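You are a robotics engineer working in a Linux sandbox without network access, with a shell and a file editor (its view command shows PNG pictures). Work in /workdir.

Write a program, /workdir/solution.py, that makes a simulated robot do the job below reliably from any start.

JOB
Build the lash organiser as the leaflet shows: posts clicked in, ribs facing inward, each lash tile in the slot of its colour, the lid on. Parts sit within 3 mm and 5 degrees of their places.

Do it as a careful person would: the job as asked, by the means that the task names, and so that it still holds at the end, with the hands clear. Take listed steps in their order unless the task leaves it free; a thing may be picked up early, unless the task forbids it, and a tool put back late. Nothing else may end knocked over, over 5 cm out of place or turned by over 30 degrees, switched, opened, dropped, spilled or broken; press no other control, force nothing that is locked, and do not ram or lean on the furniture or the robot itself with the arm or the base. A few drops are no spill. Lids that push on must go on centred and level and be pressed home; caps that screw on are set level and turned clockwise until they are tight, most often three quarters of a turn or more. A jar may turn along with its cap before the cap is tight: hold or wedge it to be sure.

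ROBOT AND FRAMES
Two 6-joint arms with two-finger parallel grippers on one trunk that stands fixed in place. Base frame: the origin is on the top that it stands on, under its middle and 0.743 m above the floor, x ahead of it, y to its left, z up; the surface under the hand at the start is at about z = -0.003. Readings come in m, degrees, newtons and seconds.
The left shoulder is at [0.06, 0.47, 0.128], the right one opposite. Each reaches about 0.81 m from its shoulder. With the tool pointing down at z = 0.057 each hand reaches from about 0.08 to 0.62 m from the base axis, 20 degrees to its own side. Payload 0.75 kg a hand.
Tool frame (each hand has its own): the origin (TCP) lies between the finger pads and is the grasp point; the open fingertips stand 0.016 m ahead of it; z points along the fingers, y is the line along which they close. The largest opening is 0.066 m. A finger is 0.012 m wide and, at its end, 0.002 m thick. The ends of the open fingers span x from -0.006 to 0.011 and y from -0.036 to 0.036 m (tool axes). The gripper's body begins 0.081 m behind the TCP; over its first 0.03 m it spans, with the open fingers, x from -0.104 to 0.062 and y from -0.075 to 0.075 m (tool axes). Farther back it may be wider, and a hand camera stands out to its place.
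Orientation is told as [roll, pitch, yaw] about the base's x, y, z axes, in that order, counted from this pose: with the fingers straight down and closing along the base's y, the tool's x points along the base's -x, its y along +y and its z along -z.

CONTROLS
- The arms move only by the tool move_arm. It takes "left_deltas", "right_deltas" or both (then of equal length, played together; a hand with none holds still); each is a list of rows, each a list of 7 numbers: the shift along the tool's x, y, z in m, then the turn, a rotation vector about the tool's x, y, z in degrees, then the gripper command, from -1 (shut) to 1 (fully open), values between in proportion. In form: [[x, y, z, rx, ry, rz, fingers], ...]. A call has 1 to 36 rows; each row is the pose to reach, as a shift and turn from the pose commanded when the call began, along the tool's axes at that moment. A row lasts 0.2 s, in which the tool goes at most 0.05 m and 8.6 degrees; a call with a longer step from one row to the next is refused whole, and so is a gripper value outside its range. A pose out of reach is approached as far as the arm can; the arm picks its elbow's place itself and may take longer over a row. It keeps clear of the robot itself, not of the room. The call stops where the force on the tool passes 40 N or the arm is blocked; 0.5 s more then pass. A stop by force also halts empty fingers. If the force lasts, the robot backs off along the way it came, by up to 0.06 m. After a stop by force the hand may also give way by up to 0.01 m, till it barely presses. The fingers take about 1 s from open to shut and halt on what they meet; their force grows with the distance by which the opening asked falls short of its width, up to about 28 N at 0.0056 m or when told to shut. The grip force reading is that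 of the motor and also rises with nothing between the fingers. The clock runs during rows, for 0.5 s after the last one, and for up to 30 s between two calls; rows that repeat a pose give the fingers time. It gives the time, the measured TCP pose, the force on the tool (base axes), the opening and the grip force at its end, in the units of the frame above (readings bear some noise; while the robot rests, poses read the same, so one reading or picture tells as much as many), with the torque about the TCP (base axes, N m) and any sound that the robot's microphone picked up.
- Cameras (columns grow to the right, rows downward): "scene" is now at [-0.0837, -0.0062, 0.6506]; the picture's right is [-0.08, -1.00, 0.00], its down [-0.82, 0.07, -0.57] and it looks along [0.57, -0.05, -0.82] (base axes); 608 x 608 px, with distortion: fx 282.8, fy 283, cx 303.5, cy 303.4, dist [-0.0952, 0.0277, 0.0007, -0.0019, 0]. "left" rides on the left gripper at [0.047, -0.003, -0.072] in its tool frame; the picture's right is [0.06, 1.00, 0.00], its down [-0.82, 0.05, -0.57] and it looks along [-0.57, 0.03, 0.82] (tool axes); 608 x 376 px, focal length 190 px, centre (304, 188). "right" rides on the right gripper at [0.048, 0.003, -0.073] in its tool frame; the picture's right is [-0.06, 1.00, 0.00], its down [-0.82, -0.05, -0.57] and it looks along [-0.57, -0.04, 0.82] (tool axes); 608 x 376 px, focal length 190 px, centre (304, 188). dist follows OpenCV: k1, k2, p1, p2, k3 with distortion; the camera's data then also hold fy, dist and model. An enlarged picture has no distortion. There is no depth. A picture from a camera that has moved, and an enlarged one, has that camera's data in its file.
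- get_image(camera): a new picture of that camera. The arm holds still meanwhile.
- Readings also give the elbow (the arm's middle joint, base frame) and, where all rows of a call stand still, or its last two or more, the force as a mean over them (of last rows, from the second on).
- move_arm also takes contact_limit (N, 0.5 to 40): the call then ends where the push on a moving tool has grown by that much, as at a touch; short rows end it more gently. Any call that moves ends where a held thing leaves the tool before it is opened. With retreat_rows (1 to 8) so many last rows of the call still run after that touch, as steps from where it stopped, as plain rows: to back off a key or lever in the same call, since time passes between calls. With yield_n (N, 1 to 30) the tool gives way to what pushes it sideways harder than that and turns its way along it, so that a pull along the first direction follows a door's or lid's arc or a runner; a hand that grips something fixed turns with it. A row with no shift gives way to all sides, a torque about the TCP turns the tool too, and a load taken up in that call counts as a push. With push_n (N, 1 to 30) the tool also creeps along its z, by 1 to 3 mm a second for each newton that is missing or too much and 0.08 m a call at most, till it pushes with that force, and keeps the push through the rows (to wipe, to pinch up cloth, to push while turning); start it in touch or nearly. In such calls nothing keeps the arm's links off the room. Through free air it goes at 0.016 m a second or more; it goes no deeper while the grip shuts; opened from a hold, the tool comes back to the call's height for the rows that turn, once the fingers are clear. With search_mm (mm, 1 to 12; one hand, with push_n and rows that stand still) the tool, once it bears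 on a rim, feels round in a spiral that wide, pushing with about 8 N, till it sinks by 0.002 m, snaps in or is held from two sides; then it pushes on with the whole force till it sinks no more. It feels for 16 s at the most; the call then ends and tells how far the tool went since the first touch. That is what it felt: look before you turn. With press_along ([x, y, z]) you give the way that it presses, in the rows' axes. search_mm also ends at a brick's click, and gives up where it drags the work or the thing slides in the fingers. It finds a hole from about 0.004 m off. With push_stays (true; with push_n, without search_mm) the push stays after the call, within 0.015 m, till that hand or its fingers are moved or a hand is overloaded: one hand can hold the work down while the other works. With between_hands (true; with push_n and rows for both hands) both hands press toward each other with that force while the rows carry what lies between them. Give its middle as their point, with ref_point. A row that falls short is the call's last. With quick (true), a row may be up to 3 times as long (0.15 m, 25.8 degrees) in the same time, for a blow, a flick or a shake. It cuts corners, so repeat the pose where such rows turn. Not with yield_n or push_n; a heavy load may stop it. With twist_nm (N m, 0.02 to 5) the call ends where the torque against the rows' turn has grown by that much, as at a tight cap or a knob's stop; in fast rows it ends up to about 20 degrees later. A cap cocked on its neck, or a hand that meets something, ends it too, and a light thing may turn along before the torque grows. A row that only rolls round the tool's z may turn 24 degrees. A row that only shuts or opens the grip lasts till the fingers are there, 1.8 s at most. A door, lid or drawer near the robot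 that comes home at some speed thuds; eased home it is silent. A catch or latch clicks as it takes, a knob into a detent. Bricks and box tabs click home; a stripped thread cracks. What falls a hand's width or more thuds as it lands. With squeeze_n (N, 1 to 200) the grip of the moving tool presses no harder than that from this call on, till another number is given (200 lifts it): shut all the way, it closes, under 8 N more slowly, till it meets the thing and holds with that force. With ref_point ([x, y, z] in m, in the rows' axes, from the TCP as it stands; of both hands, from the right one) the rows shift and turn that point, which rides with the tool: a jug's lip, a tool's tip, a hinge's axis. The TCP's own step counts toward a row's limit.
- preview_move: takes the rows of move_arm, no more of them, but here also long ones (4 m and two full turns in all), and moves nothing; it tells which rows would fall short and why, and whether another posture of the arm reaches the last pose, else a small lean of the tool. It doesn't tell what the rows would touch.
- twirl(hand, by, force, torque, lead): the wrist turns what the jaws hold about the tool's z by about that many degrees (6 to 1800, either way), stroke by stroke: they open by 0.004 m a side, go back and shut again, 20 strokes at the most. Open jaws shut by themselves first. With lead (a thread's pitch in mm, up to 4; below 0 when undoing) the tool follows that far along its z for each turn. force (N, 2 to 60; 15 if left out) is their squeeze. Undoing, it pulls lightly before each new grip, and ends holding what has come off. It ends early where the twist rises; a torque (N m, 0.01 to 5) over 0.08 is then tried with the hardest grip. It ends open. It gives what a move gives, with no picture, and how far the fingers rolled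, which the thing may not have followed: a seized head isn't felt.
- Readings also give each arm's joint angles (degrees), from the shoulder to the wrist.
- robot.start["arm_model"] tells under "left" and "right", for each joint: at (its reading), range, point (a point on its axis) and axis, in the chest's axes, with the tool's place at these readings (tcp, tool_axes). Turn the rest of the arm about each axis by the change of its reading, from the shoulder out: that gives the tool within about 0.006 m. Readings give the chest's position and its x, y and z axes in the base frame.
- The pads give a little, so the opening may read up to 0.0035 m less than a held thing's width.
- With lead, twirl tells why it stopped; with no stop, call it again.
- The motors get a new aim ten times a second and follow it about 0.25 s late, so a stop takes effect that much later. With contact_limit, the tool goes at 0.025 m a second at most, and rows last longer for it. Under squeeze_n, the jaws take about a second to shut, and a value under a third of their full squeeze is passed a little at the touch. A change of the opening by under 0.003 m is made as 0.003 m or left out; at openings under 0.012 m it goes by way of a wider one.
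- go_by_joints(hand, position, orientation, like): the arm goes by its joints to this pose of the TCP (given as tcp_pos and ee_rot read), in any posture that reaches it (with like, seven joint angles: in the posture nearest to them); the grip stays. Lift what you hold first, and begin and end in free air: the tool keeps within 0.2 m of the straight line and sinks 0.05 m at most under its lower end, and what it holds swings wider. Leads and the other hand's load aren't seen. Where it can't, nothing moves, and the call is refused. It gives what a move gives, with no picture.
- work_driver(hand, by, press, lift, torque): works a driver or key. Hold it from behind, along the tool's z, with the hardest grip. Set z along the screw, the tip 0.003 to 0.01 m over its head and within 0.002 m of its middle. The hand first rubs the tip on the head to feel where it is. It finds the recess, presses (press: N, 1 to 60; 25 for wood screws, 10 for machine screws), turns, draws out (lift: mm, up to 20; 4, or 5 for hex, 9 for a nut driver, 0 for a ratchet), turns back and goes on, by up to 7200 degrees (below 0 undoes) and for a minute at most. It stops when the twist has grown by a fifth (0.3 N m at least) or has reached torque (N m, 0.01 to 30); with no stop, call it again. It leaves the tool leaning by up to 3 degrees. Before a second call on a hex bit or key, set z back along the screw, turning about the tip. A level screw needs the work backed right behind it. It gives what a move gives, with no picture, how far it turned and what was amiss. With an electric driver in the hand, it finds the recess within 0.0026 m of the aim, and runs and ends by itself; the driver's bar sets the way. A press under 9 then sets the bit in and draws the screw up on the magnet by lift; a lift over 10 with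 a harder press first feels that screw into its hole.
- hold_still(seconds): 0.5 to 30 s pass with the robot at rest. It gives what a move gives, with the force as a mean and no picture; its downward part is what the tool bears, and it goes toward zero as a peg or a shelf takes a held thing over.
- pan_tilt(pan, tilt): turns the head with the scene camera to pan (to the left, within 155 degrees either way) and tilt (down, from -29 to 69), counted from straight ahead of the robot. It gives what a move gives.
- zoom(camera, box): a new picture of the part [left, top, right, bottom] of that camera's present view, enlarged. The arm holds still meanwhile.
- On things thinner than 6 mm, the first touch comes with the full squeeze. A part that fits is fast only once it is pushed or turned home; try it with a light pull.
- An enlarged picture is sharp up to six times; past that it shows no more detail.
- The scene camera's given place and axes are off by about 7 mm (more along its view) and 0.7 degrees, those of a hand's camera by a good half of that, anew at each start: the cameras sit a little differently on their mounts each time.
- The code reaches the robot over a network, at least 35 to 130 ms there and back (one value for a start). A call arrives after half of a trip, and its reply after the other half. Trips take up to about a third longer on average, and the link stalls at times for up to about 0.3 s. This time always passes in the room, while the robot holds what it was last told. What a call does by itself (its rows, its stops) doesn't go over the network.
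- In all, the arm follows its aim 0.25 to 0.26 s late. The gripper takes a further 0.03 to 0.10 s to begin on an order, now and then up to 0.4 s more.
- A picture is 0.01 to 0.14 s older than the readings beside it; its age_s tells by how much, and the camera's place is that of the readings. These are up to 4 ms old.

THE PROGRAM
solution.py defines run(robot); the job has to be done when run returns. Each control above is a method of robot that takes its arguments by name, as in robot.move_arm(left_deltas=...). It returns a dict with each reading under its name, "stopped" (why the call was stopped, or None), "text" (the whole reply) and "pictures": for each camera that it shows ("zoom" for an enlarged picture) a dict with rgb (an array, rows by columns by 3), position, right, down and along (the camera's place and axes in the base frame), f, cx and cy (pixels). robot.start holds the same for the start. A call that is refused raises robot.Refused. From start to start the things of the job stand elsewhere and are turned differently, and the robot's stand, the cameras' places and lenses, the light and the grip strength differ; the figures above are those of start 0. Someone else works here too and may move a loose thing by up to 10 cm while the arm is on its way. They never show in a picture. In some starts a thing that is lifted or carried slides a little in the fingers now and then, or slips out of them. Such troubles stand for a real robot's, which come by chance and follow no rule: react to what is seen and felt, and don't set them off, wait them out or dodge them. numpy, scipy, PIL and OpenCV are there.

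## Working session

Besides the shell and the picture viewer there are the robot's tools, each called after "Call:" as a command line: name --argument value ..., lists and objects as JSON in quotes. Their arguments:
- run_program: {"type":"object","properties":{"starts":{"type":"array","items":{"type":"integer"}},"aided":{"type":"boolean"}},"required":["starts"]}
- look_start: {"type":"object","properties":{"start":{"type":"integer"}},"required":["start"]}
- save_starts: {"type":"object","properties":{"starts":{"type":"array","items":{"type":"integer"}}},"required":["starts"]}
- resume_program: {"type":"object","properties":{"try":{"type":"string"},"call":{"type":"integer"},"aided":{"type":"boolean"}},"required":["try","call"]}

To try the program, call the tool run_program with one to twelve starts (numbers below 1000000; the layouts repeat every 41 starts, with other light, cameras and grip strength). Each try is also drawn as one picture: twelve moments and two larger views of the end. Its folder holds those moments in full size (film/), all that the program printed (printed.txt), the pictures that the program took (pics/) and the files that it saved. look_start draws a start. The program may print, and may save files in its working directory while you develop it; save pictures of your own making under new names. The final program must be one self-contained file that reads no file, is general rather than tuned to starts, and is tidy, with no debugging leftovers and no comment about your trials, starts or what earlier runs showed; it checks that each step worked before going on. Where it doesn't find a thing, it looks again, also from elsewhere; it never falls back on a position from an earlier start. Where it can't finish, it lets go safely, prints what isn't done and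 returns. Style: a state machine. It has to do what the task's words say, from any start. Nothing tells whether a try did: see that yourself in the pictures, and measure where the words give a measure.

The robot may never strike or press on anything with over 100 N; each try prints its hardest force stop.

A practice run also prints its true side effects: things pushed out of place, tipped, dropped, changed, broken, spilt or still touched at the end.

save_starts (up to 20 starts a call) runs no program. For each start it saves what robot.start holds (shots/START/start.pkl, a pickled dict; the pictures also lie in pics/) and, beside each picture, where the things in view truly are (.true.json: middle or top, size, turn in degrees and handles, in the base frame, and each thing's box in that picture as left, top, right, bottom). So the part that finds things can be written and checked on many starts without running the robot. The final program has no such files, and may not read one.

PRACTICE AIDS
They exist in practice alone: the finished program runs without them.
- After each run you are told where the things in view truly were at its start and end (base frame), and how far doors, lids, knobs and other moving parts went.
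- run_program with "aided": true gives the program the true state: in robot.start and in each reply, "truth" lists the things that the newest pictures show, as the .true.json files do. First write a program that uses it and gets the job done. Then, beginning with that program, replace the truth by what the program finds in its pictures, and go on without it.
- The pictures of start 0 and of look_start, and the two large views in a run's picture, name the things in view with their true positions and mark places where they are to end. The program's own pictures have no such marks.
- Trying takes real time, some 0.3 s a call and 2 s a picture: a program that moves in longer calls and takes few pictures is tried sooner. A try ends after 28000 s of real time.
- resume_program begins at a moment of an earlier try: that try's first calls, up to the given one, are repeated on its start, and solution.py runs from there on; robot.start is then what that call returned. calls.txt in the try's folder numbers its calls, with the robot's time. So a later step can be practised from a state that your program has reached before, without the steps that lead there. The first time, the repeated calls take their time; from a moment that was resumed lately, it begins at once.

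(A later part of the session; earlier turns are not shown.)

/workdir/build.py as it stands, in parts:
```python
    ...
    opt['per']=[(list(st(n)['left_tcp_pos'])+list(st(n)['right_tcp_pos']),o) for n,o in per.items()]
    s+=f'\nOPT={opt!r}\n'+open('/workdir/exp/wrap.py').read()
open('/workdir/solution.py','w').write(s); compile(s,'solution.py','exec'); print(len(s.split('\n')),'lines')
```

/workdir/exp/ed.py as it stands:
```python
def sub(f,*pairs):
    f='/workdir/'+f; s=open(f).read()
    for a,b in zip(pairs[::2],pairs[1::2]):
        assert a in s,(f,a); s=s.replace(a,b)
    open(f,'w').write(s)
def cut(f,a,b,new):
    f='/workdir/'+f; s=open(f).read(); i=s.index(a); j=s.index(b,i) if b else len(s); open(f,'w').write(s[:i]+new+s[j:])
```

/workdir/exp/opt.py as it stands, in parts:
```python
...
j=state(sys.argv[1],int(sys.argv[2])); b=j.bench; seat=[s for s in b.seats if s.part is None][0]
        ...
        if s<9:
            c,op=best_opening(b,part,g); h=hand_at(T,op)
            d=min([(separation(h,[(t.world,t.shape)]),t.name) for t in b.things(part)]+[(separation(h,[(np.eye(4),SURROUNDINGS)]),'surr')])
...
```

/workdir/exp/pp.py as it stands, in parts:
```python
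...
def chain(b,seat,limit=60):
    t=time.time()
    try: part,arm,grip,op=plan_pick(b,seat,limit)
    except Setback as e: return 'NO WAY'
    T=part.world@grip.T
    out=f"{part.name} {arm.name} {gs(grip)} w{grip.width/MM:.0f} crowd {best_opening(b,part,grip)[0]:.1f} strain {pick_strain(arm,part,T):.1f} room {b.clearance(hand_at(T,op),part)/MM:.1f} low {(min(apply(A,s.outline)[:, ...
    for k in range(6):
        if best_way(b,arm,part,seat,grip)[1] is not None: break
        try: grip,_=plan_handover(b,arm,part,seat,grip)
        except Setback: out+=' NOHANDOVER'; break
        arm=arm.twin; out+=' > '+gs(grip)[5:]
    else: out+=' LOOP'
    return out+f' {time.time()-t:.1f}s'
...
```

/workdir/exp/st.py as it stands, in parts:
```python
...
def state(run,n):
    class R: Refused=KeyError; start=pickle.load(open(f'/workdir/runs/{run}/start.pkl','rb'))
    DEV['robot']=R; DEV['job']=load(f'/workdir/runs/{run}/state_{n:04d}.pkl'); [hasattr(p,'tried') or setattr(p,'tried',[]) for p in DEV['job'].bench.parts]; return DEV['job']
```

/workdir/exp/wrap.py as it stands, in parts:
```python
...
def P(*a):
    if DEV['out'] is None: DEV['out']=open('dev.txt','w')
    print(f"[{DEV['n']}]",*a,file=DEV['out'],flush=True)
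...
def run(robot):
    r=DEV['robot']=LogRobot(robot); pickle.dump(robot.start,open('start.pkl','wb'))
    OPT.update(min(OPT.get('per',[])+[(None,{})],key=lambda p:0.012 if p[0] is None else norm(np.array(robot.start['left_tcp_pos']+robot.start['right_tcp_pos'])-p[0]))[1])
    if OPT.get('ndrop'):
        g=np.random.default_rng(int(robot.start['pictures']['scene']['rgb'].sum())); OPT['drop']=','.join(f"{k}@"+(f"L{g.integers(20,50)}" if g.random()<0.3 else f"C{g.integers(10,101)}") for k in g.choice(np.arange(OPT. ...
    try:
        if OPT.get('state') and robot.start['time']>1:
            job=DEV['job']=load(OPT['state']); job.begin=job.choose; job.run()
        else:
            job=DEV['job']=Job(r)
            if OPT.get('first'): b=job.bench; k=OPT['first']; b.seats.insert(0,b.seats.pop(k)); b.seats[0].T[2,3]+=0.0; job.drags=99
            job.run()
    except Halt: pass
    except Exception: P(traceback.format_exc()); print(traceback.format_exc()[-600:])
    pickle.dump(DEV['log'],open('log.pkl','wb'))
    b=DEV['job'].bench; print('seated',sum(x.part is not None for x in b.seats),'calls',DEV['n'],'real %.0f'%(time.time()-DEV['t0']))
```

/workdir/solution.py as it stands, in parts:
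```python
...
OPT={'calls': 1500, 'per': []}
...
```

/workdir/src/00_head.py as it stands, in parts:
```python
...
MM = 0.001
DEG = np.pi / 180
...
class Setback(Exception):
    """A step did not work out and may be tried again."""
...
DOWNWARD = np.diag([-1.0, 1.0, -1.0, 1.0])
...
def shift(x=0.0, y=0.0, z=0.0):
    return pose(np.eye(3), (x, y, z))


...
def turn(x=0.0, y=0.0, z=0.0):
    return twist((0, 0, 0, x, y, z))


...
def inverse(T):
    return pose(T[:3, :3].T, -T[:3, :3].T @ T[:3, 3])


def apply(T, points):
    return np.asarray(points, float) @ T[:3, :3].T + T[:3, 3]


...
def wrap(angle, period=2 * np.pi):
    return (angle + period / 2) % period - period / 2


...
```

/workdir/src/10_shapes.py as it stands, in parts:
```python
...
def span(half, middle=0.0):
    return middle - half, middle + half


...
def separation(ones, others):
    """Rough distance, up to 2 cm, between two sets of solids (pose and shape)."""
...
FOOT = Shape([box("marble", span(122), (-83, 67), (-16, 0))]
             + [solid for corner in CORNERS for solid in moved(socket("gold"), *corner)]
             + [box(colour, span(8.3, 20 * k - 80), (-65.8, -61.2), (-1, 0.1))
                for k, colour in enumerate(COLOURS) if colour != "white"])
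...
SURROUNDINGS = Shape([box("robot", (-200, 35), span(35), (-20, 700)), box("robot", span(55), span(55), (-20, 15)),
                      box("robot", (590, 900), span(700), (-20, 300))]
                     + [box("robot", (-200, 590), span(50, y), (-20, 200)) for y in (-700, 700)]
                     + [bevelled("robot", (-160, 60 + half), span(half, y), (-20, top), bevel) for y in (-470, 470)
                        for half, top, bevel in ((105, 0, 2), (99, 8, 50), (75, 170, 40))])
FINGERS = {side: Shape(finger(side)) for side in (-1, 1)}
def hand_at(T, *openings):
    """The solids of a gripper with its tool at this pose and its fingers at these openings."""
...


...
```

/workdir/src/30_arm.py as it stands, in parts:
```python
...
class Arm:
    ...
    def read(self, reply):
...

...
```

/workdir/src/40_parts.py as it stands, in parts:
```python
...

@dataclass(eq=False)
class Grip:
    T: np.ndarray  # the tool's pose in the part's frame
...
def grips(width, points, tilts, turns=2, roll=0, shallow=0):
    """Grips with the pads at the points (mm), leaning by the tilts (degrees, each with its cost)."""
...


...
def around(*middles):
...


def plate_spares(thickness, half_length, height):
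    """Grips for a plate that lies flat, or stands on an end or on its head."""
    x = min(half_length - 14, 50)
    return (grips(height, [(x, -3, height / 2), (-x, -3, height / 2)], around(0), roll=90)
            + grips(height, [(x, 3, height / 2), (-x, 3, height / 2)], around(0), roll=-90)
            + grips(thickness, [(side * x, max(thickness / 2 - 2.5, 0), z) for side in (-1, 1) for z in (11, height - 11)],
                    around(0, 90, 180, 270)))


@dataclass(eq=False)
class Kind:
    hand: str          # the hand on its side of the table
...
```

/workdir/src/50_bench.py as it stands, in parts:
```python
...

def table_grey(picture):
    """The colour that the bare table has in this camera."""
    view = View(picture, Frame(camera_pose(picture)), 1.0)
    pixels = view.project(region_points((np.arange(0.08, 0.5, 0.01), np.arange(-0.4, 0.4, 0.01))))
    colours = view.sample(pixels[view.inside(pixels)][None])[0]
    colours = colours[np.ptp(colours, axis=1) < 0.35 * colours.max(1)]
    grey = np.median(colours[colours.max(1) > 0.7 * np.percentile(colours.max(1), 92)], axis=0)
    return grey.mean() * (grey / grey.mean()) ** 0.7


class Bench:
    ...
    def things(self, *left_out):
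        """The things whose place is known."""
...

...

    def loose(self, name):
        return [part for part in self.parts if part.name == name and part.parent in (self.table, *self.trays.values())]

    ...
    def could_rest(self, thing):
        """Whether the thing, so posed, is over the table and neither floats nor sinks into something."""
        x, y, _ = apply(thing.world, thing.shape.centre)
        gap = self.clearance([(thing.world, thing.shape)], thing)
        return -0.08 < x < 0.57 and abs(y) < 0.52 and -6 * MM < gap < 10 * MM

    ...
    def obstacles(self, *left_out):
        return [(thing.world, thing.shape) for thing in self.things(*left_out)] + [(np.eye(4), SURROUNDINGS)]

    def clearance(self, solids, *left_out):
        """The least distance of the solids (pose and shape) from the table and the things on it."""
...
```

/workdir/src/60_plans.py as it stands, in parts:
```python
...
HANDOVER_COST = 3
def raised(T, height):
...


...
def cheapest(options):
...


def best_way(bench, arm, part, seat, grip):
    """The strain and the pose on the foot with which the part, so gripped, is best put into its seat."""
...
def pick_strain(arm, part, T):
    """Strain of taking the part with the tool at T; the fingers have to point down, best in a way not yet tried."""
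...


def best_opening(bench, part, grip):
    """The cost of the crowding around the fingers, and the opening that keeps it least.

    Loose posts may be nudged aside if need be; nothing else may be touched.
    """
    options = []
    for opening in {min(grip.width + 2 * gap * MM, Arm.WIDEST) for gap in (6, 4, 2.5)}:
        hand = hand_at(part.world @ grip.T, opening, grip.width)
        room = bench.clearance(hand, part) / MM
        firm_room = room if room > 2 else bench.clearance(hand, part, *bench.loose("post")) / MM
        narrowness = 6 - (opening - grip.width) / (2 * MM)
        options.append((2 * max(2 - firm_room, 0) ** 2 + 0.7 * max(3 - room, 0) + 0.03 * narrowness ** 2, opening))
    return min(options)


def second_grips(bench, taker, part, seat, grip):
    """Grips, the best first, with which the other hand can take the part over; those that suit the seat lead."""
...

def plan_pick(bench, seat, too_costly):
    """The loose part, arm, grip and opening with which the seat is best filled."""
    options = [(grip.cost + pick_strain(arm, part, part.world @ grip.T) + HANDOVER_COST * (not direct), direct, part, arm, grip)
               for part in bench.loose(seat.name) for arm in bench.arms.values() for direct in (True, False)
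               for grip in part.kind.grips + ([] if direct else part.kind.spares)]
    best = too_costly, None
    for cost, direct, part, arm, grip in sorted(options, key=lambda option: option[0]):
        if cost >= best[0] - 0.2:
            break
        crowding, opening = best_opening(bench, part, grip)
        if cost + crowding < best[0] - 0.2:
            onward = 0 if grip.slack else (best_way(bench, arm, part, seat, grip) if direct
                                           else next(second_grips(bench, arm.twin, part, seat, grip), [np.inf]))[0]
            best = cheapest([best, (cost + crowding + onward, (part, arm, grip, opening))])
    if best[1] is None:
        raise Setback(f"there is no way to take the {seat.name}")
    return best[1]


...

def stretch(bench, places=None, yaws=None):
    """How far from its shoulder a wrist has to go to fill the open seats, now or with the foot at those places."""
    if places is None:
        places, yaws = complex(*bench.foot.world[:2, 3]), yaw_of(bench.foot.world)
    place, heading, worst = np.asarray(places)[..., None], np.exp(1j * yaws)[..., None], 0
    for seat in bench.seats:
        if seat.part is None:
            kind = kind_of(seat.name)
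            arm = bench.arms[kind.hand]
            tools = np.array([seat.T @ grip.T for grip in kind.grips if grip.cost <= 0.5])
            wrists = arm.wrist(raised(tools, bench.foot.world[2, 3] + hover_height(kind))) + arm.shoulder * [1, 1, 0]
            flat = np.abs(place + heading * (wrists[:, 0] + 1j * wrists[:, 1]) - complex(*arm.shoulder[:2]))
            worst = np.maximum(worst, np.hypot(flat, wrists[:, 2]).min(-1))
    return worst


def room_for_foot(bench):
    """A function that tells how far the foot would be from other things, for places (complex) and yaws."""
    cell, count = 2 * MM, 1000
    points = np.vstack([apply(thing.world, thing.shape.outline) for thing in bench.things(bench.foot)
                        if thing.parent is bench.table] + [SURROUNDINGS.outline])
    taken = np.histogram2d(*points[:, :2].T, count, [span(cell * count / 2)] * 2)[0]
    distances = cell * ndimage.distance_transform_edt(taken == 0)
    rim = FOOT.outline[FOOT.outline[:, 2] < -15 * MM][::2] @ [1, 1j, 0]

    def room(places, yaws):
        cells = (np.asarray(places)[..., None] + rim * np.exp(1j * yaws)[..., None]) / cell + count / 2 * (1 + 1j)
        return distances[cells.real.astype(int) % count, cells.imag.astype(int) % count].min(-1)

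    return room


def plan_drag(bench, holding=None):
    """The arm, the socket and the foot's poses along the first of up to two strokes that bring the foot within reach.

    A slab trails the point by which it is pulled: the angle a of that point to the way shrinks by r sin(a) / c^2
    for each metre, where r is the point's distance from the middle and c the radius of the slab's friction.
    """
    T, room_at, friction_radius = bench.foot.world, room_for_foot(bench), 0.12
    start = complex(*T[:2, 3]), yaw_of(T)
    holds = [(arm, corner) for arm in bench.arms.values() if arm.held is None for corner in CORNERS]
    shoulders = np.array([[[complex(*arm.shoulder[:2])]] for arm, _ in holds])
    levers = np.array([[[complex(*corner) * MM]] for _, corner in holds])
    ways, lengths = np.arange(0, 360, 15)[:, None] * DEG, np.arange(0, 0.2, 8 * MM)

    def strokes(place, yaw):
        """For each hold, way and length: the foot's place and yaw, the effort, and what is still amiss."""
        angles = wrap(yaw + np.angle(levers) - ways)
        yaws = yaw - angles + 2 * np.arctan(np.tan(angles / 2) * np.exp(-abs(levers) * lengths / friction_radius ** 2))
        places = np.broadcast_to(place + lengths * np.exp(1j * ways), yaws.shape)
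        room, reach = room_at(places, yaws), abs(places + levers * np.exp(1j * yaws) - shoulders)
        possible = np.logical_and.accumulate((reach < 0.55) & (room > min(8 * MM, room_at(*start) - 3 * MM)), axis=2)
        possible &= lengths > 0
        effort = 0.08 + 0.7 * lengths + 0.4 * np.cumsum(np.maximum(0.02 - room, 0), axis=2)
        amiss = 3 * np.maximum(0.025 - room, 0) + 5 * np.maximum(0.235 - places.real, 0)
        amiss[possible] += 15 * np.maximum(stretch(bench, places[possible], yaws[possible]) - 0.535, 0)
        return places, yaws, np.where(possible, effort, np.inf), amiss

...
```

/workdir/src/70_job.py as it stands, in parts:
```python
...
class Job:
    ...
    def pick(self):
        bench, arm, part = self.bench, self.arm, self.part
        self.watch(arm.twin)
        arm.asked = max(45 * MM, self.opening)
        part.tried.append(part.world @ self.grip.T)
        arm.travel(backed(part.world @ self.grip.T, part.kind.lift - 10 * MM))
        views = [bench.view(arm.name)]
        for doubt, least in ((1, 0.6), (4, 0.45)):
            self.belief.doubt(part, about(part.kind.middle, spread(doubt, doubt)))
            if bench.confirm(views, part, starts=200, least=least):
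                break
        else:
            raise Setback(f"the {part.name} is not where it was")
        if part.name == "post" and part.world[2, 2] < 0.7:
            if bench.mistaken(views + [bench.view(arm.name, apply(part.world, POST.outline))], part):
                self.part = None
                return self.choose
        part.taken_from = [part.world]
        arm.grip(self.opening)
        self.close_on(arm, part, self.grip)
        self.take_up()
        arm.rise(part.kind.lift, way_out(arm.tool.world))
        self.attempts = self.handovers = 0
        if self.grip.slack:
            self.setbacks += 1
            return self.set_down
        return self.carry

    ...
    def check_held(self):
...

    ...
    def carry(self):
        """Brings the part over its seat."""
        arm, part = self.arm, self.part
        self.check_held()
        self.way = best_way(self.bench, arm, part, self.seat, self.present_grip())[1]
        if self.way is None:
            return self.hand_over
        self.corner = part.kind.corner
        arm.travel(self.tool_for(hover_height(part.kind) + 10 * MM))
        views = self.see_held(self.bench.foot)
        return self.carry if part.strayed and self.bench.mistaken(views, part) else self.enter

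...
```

View /workdir/v/a.jpg

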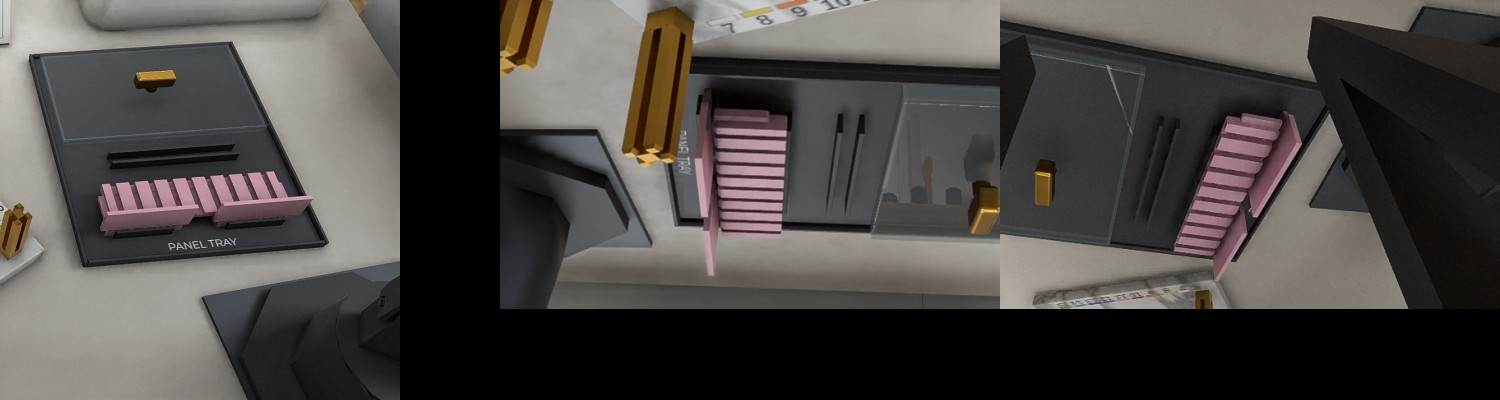

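```bash
cd /workdir && cp -r src src_020 && python3 - <<'E'
exec(open('exp/ed.py').read())
cut('src/40_parts.py','def plate_spares','@dataclass(eq=False)\nclass Kind','''def plate_spares(thickness, half_length, height):
    """Grips for a plate that lies flat, or stands on an end or on its head."""
    x = min(half_length - 14, 50)
    xs = [side * share * x for share in (1, 0.6, 0.2, 1.4) for side in (-1, 1) if share * x < half_length - 10]
    corners = [(side * x, max(thickness / 2 - 2.5, 0), z) for side in (-1, 1) for z in (11, height - 11)]
    return (grips(height, [(x, -3, height / 2) for x in xs], around(0), roll=90)
            + grips(height, [(x, 3, height / 2) for x in xs], around(0), roll=-90)
            + grips(thickness, corners, around(0, 90, 180, 270)))


''')
cut('src/60_plans.py','def plan_pick','def stretch(','''def best_pick(bench, parts, seat, too_costly, ignored=()):
    """The part, arm, grip and opening, if any, with which one of the parts is best taken (to that seat)."""
    options = [(grip.cost + pick_strain(arm, part, part.world @ grip.T) + HANDOVER_COST * (not direct),
                direct, part, arm, grip) for part in parts for arm in bench.arms.values() for direct in (True, False)
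               for grip in part.kind.grips + ([] if direct else part.kind.spares)]
    best = too_costly, None
    for cost, direct, part, arm, grip in sorted(options, key=lambda option: option[0]):
        if cost >= best[0] - 0.2:
            break
        crowding, opening = best_opening(bench, part, grip, ignored)
        cost += crowding
        if cost < best[0] and seat and not grip.slack:
            cost += (best_way(bench, arm, part, seat, grip) if direct
                     else next(second_grips(bench, arm.twin, part, seat, grip), [np.inf]))[0]
        best = cheapest([best, (cost, (part, arm, grip, opening))])
    return best[1]


def plan_pick(bench, seat, too_costly):
    """The best pick of a part for the seat or, if other loose parts hem those in, of one of these."""
    parts = bench.loose(seat.name)
    near = [other for other in bench.loose(*(part.name for part in bench.parts))
            if other not in parts and separation(solids_of(parts), solids_of([other])) < 0.02]
    pick = best_pick(bench, parts, seat, too_costly)
    for others in [[other] for other in near] + [near]:
        if pick is None and best_pick(bench, parts, seat, too_costly, others):
            pick = best_pick(bench, others, None, too_costly)
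    if pick is None:
        raise Setback(f"there is no way to take the {seat.name}")
    return pick


def room_map(bench, moving):
    """A function that tells how far places on the table (complex) are from all things but the moving one."""
    cell, count = 2 * MM, 1000
    points = np.vstack([apply(thing.world, thing.shape.outline) for thing in bench.things(moving)
                        if thing.parent is bench.table] + [SURROUNDINGS.outline])
    taken = np.histogram2d(*points[:, :2].T, count, [span(cell * count / 2)] * 2)[0]
    distances = cell * ndimage.distance_transform_edt(taken == 0)

    def room(places):
        cells = places / cell + count / 2 * (1 + 1j)
        return distances[cells.real.astype(int) % count, cells.imag.astype(int) % count].min(-1)

    return room


def plan_set_down(bench, arm):
    """The tool's pose that has the held part on the table, as low and as far from other things as can be."""
    part, room, options = arm.held, room_map(bench, arm.held), []
    outline = np.vstack([apply(part.T, part.shape.outline), FINGERS[1].outline])
    leans = [DOWNWARD @ turn(y=tilt * DEG) for tilt in range(-45, 46)]
    lean = min((raised(T, bench.level - apply(T, outline)[:, 2].min()) for T in leans),
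               key=lambda T: apply(T @ part.T, part.shape.centre)[2])
    for x, y, yaw in itertools.product(np.arange(0.04, 0.5, 0.04), np.arange(0, 0.4, 0.05), (0, 0.5, 1, 1.5)):
        T = shift(x, y * arm.side) @ turn(z=-yaw * np.pi * arm.side) @ lean
        strain = max(arm.strain(T), arm.strain(raised(T, 70 * MM)))
        if strain < np.inf:
            gap = separation(hand_at(T, arm.opening + 12 * MM) + [(T @ part.T, part.shape)], bench.obstacles(part))
            options.append((3 * MM * strain - gap - min(room(apply(T, outline) @ [1, 1j, 0]), 4 * gap) / 4, T))
    return cheapest(options)[1]


''')
cut('src/60_plans.py','def room_for_foot','def plan_drag','')
sub('src/60_plans.py','def best_opening(bench, part, grip):','def best_opening(bench, part, grip, ignored):',
'''bench.clearance(hand, part) / MM
        firm_room = room if room > 2 else bench.clearance(hand, part, *bench.loose("post")) / MM''','''bench.clearance(hand, part, *ignored) / MM
        firm_room = room if room > 2 else bench.clearance(hand, part, *ignored, *bench.loose("post")) / MM''',
'''    T, room_at, friction_radius = bench.foot.world, room_for_foot(bench), 0.12
''','''    T, room_of, friction_radius = bench.foot.world, room_map(bench, bench.foot), 0.12
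    rim = FOOT.outline[FOOT.outline[:, 2] < -15 * MM][::2] @ [1, 1j, 0]
''',
'''    def strokes(place, yaw):''','''    def room_at(places, yaws):
        return room_of(np.asarray(places)[..., None] + rim * np.exp(1j * yaws)[..., None])

    def strokes(place, yaw):''')
sub('src/50_bench.py','''    def loose(self, name):
        return [part for part in self.parts if part.name == name and''','''    def loose(self, *names):
        return [part for part in self.parts if part.name in names and''',
'self.clearance([(thing.world, thing.shape)], thing)','self.clearance(solids_of([thing]), thing)',
'[(thing.world, thing.shape) for thing in self.things(*left_out)] +','solids_of(self.things(*left_out)) +',
'''def table_grey(''','''def solids_of(things):
    return [(thing.world, thing.shape) for thing in things]


def table_grey(''')
sub('src/70_job.py','''        if self.grip.slack:
            self.setbacks += 1
            return self.set_down
''','',
'''        """Brings the part over its seat."""
        arm, part = self.arm, self.part
        self.check_held()
''','''        """Brings the part over its seat, unless it was only taken to be put elsewhere."""
        arm, part = self.arm, self.part
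        self.check_held()
        if self.grip.slack or part.name != self.seat.name:
            self.setbacks += 1
            return self.set_down
''')
sub('exp/pp.py','best_opening(b,part,grip)','best_opening(b,part,grip,())',"    for k in range(6):\n","    for k in range(6):\n        if part.name!=seat.name or grip.slack: break\n")
sub('exp/opt.py','best_opening(b,part,g)','best_opening(b,part,g,())')
E
python3 exp/pp.py 020_start95:233; python3 exp/opt.py 020_start95 233 4; cat > exp/sd.py <<'E'
exec(open('/workdir/exp/st.py').read())
for a in sys.argv[1:]:
    r,n=a.split(':'); j=state(r,int(n)); b=j.bench; seat=[s for s in b.seats if s.part is None][0]
    part,arm,grip,op=plan_pick(b,seat,16); part.T=inverse(grip.T); part.parent=arm.tool; arm.held=part; arm.opening=grip.width
    t=time.time(); T=plan_set_down(b,arm); W=T@part.T
    print(a,part.name,apply(W,part.shape.centre)/MM,W[2,:3],'strain',arm.strain(T),'room',room_map(b,part)(apply(W,part.shape.outline)@[1,1j,0]),time.time()-t)
E
python3 exp/sd.py 020_start95:233 020_start95:203 019_start92:286 019_start44:417; python3 exp/dr.py 019_start44:32 | tail -3
```

```text
020_start95:233 [ 266.98 -381.2    16.76] -5.509343738849239 [0. 1. 0.] 
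   side panel right pads [-10.   3.  21.] tilt 41 w42 crowd 42.2 strain 0.5 room -1.4 low 17.3 > [-50.     1.75  11.  ] tilt 180 > [10.    2.25 24.  ] tilt -30 3.4s
side panel [ 266.98 -381.2    16.76] [-1.    0.08  0.  ] level -5.509343738849239
   right pads [-10.   3.  21.] tilt 41 q [   6.  -12.  149.   32.   43. -103.] strain 0.5 crowd 42.2 op 54 -1.4 end panel seat inf
   right pads [10.  3. 21.] tilt -22 q [ 36.  -1. 137. -19.  61. 143.] strain 1.7 crowd 41.8 op 54 -1.4 end panel seat inf
   right pads [-10.   3.  21.] tilt 22 q [  5. -11. 149.  32.  44.  76.] strain 0.9 crowd 69.8 op 54 -1.4 end panel seat inf
   right pads [10.  3. 21.] tilt 85 q [ 37.  -0. 136. -19.  60. -37.] strain 0.0 crowd 70.8 op 54 -1.4 end panel seat inf
020_start95:233 end panel [  43.   -150.     15.49] [0. 0. 1.] strain 0.0 room 0.092 1.7938485145568848
020_start95:203 side panel [  31.29 -200.     15.52] [0. 0. 1.] strain 0.05001203744946969 room 0.09247702417357513 2.2671456336975098
019_start92:286 post [ 64.01 238.75   4.22] [-1.  0.  0.] strain 0.14452903439084824 room 0.098 1.6885759830474854
019_start44:417 yellow tile [ 39.13 150.    23.02] [ 0. -0.  1.] strain 0.012678200460814065 room 0.082 1.6511266231536865Traceback (most recent call last):
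  File "/workdir/exp/dr.py", line 16, in <module>
    print(a,s[0].name,s[1],len(s[2]),s[2][-1][:2,3]/MM,yaw_of(s[2][-1])/DEG,stretch(b,*s[2][-1][:2,3],yaw_of(s[2][-1])),time.time()-t); ims.append(plot(b,[s]))
                                                                            ~~~~~~~^^^^^^^^^^^^^^^^^^^^^^^^^^^^^^^^^^^^
TypeError: stretch() takes from 1 to 3 positional arguments but 4 were given
```

```bash
cd /workdir && python3 - <<'E'
exec(open('exp/ed.py').read())
sub('src/60_plans.py','np.arange(0.04, 0.5, 0.04), np.arange(0, 0.4, 0.05)','np.arange(0.07, 0.5, 0.04), np.arange(0.14, 0.4, 0.04)')
sub('exp/wrap.py','''    try:
        if OPT.get('state')''','''    if OPT.get('real'):
        g=np.random.default_rng(int(robot.start['pictures']['scene']['rgb'].sum())); OPT['drop']=','.join(f"{k}@L{g.integers(45,135)}" for k in [4,5,g.integers(6,8),*g.choice(np.arange(8,17),3,replace=False,p=np.r_[3,np.ones(8)]/11)]); P(OPT['drop'])
    try:
        if OPT.get('state')''')
E
python3 build.py calls=1900 real=1
```

```text
2056 lines
```

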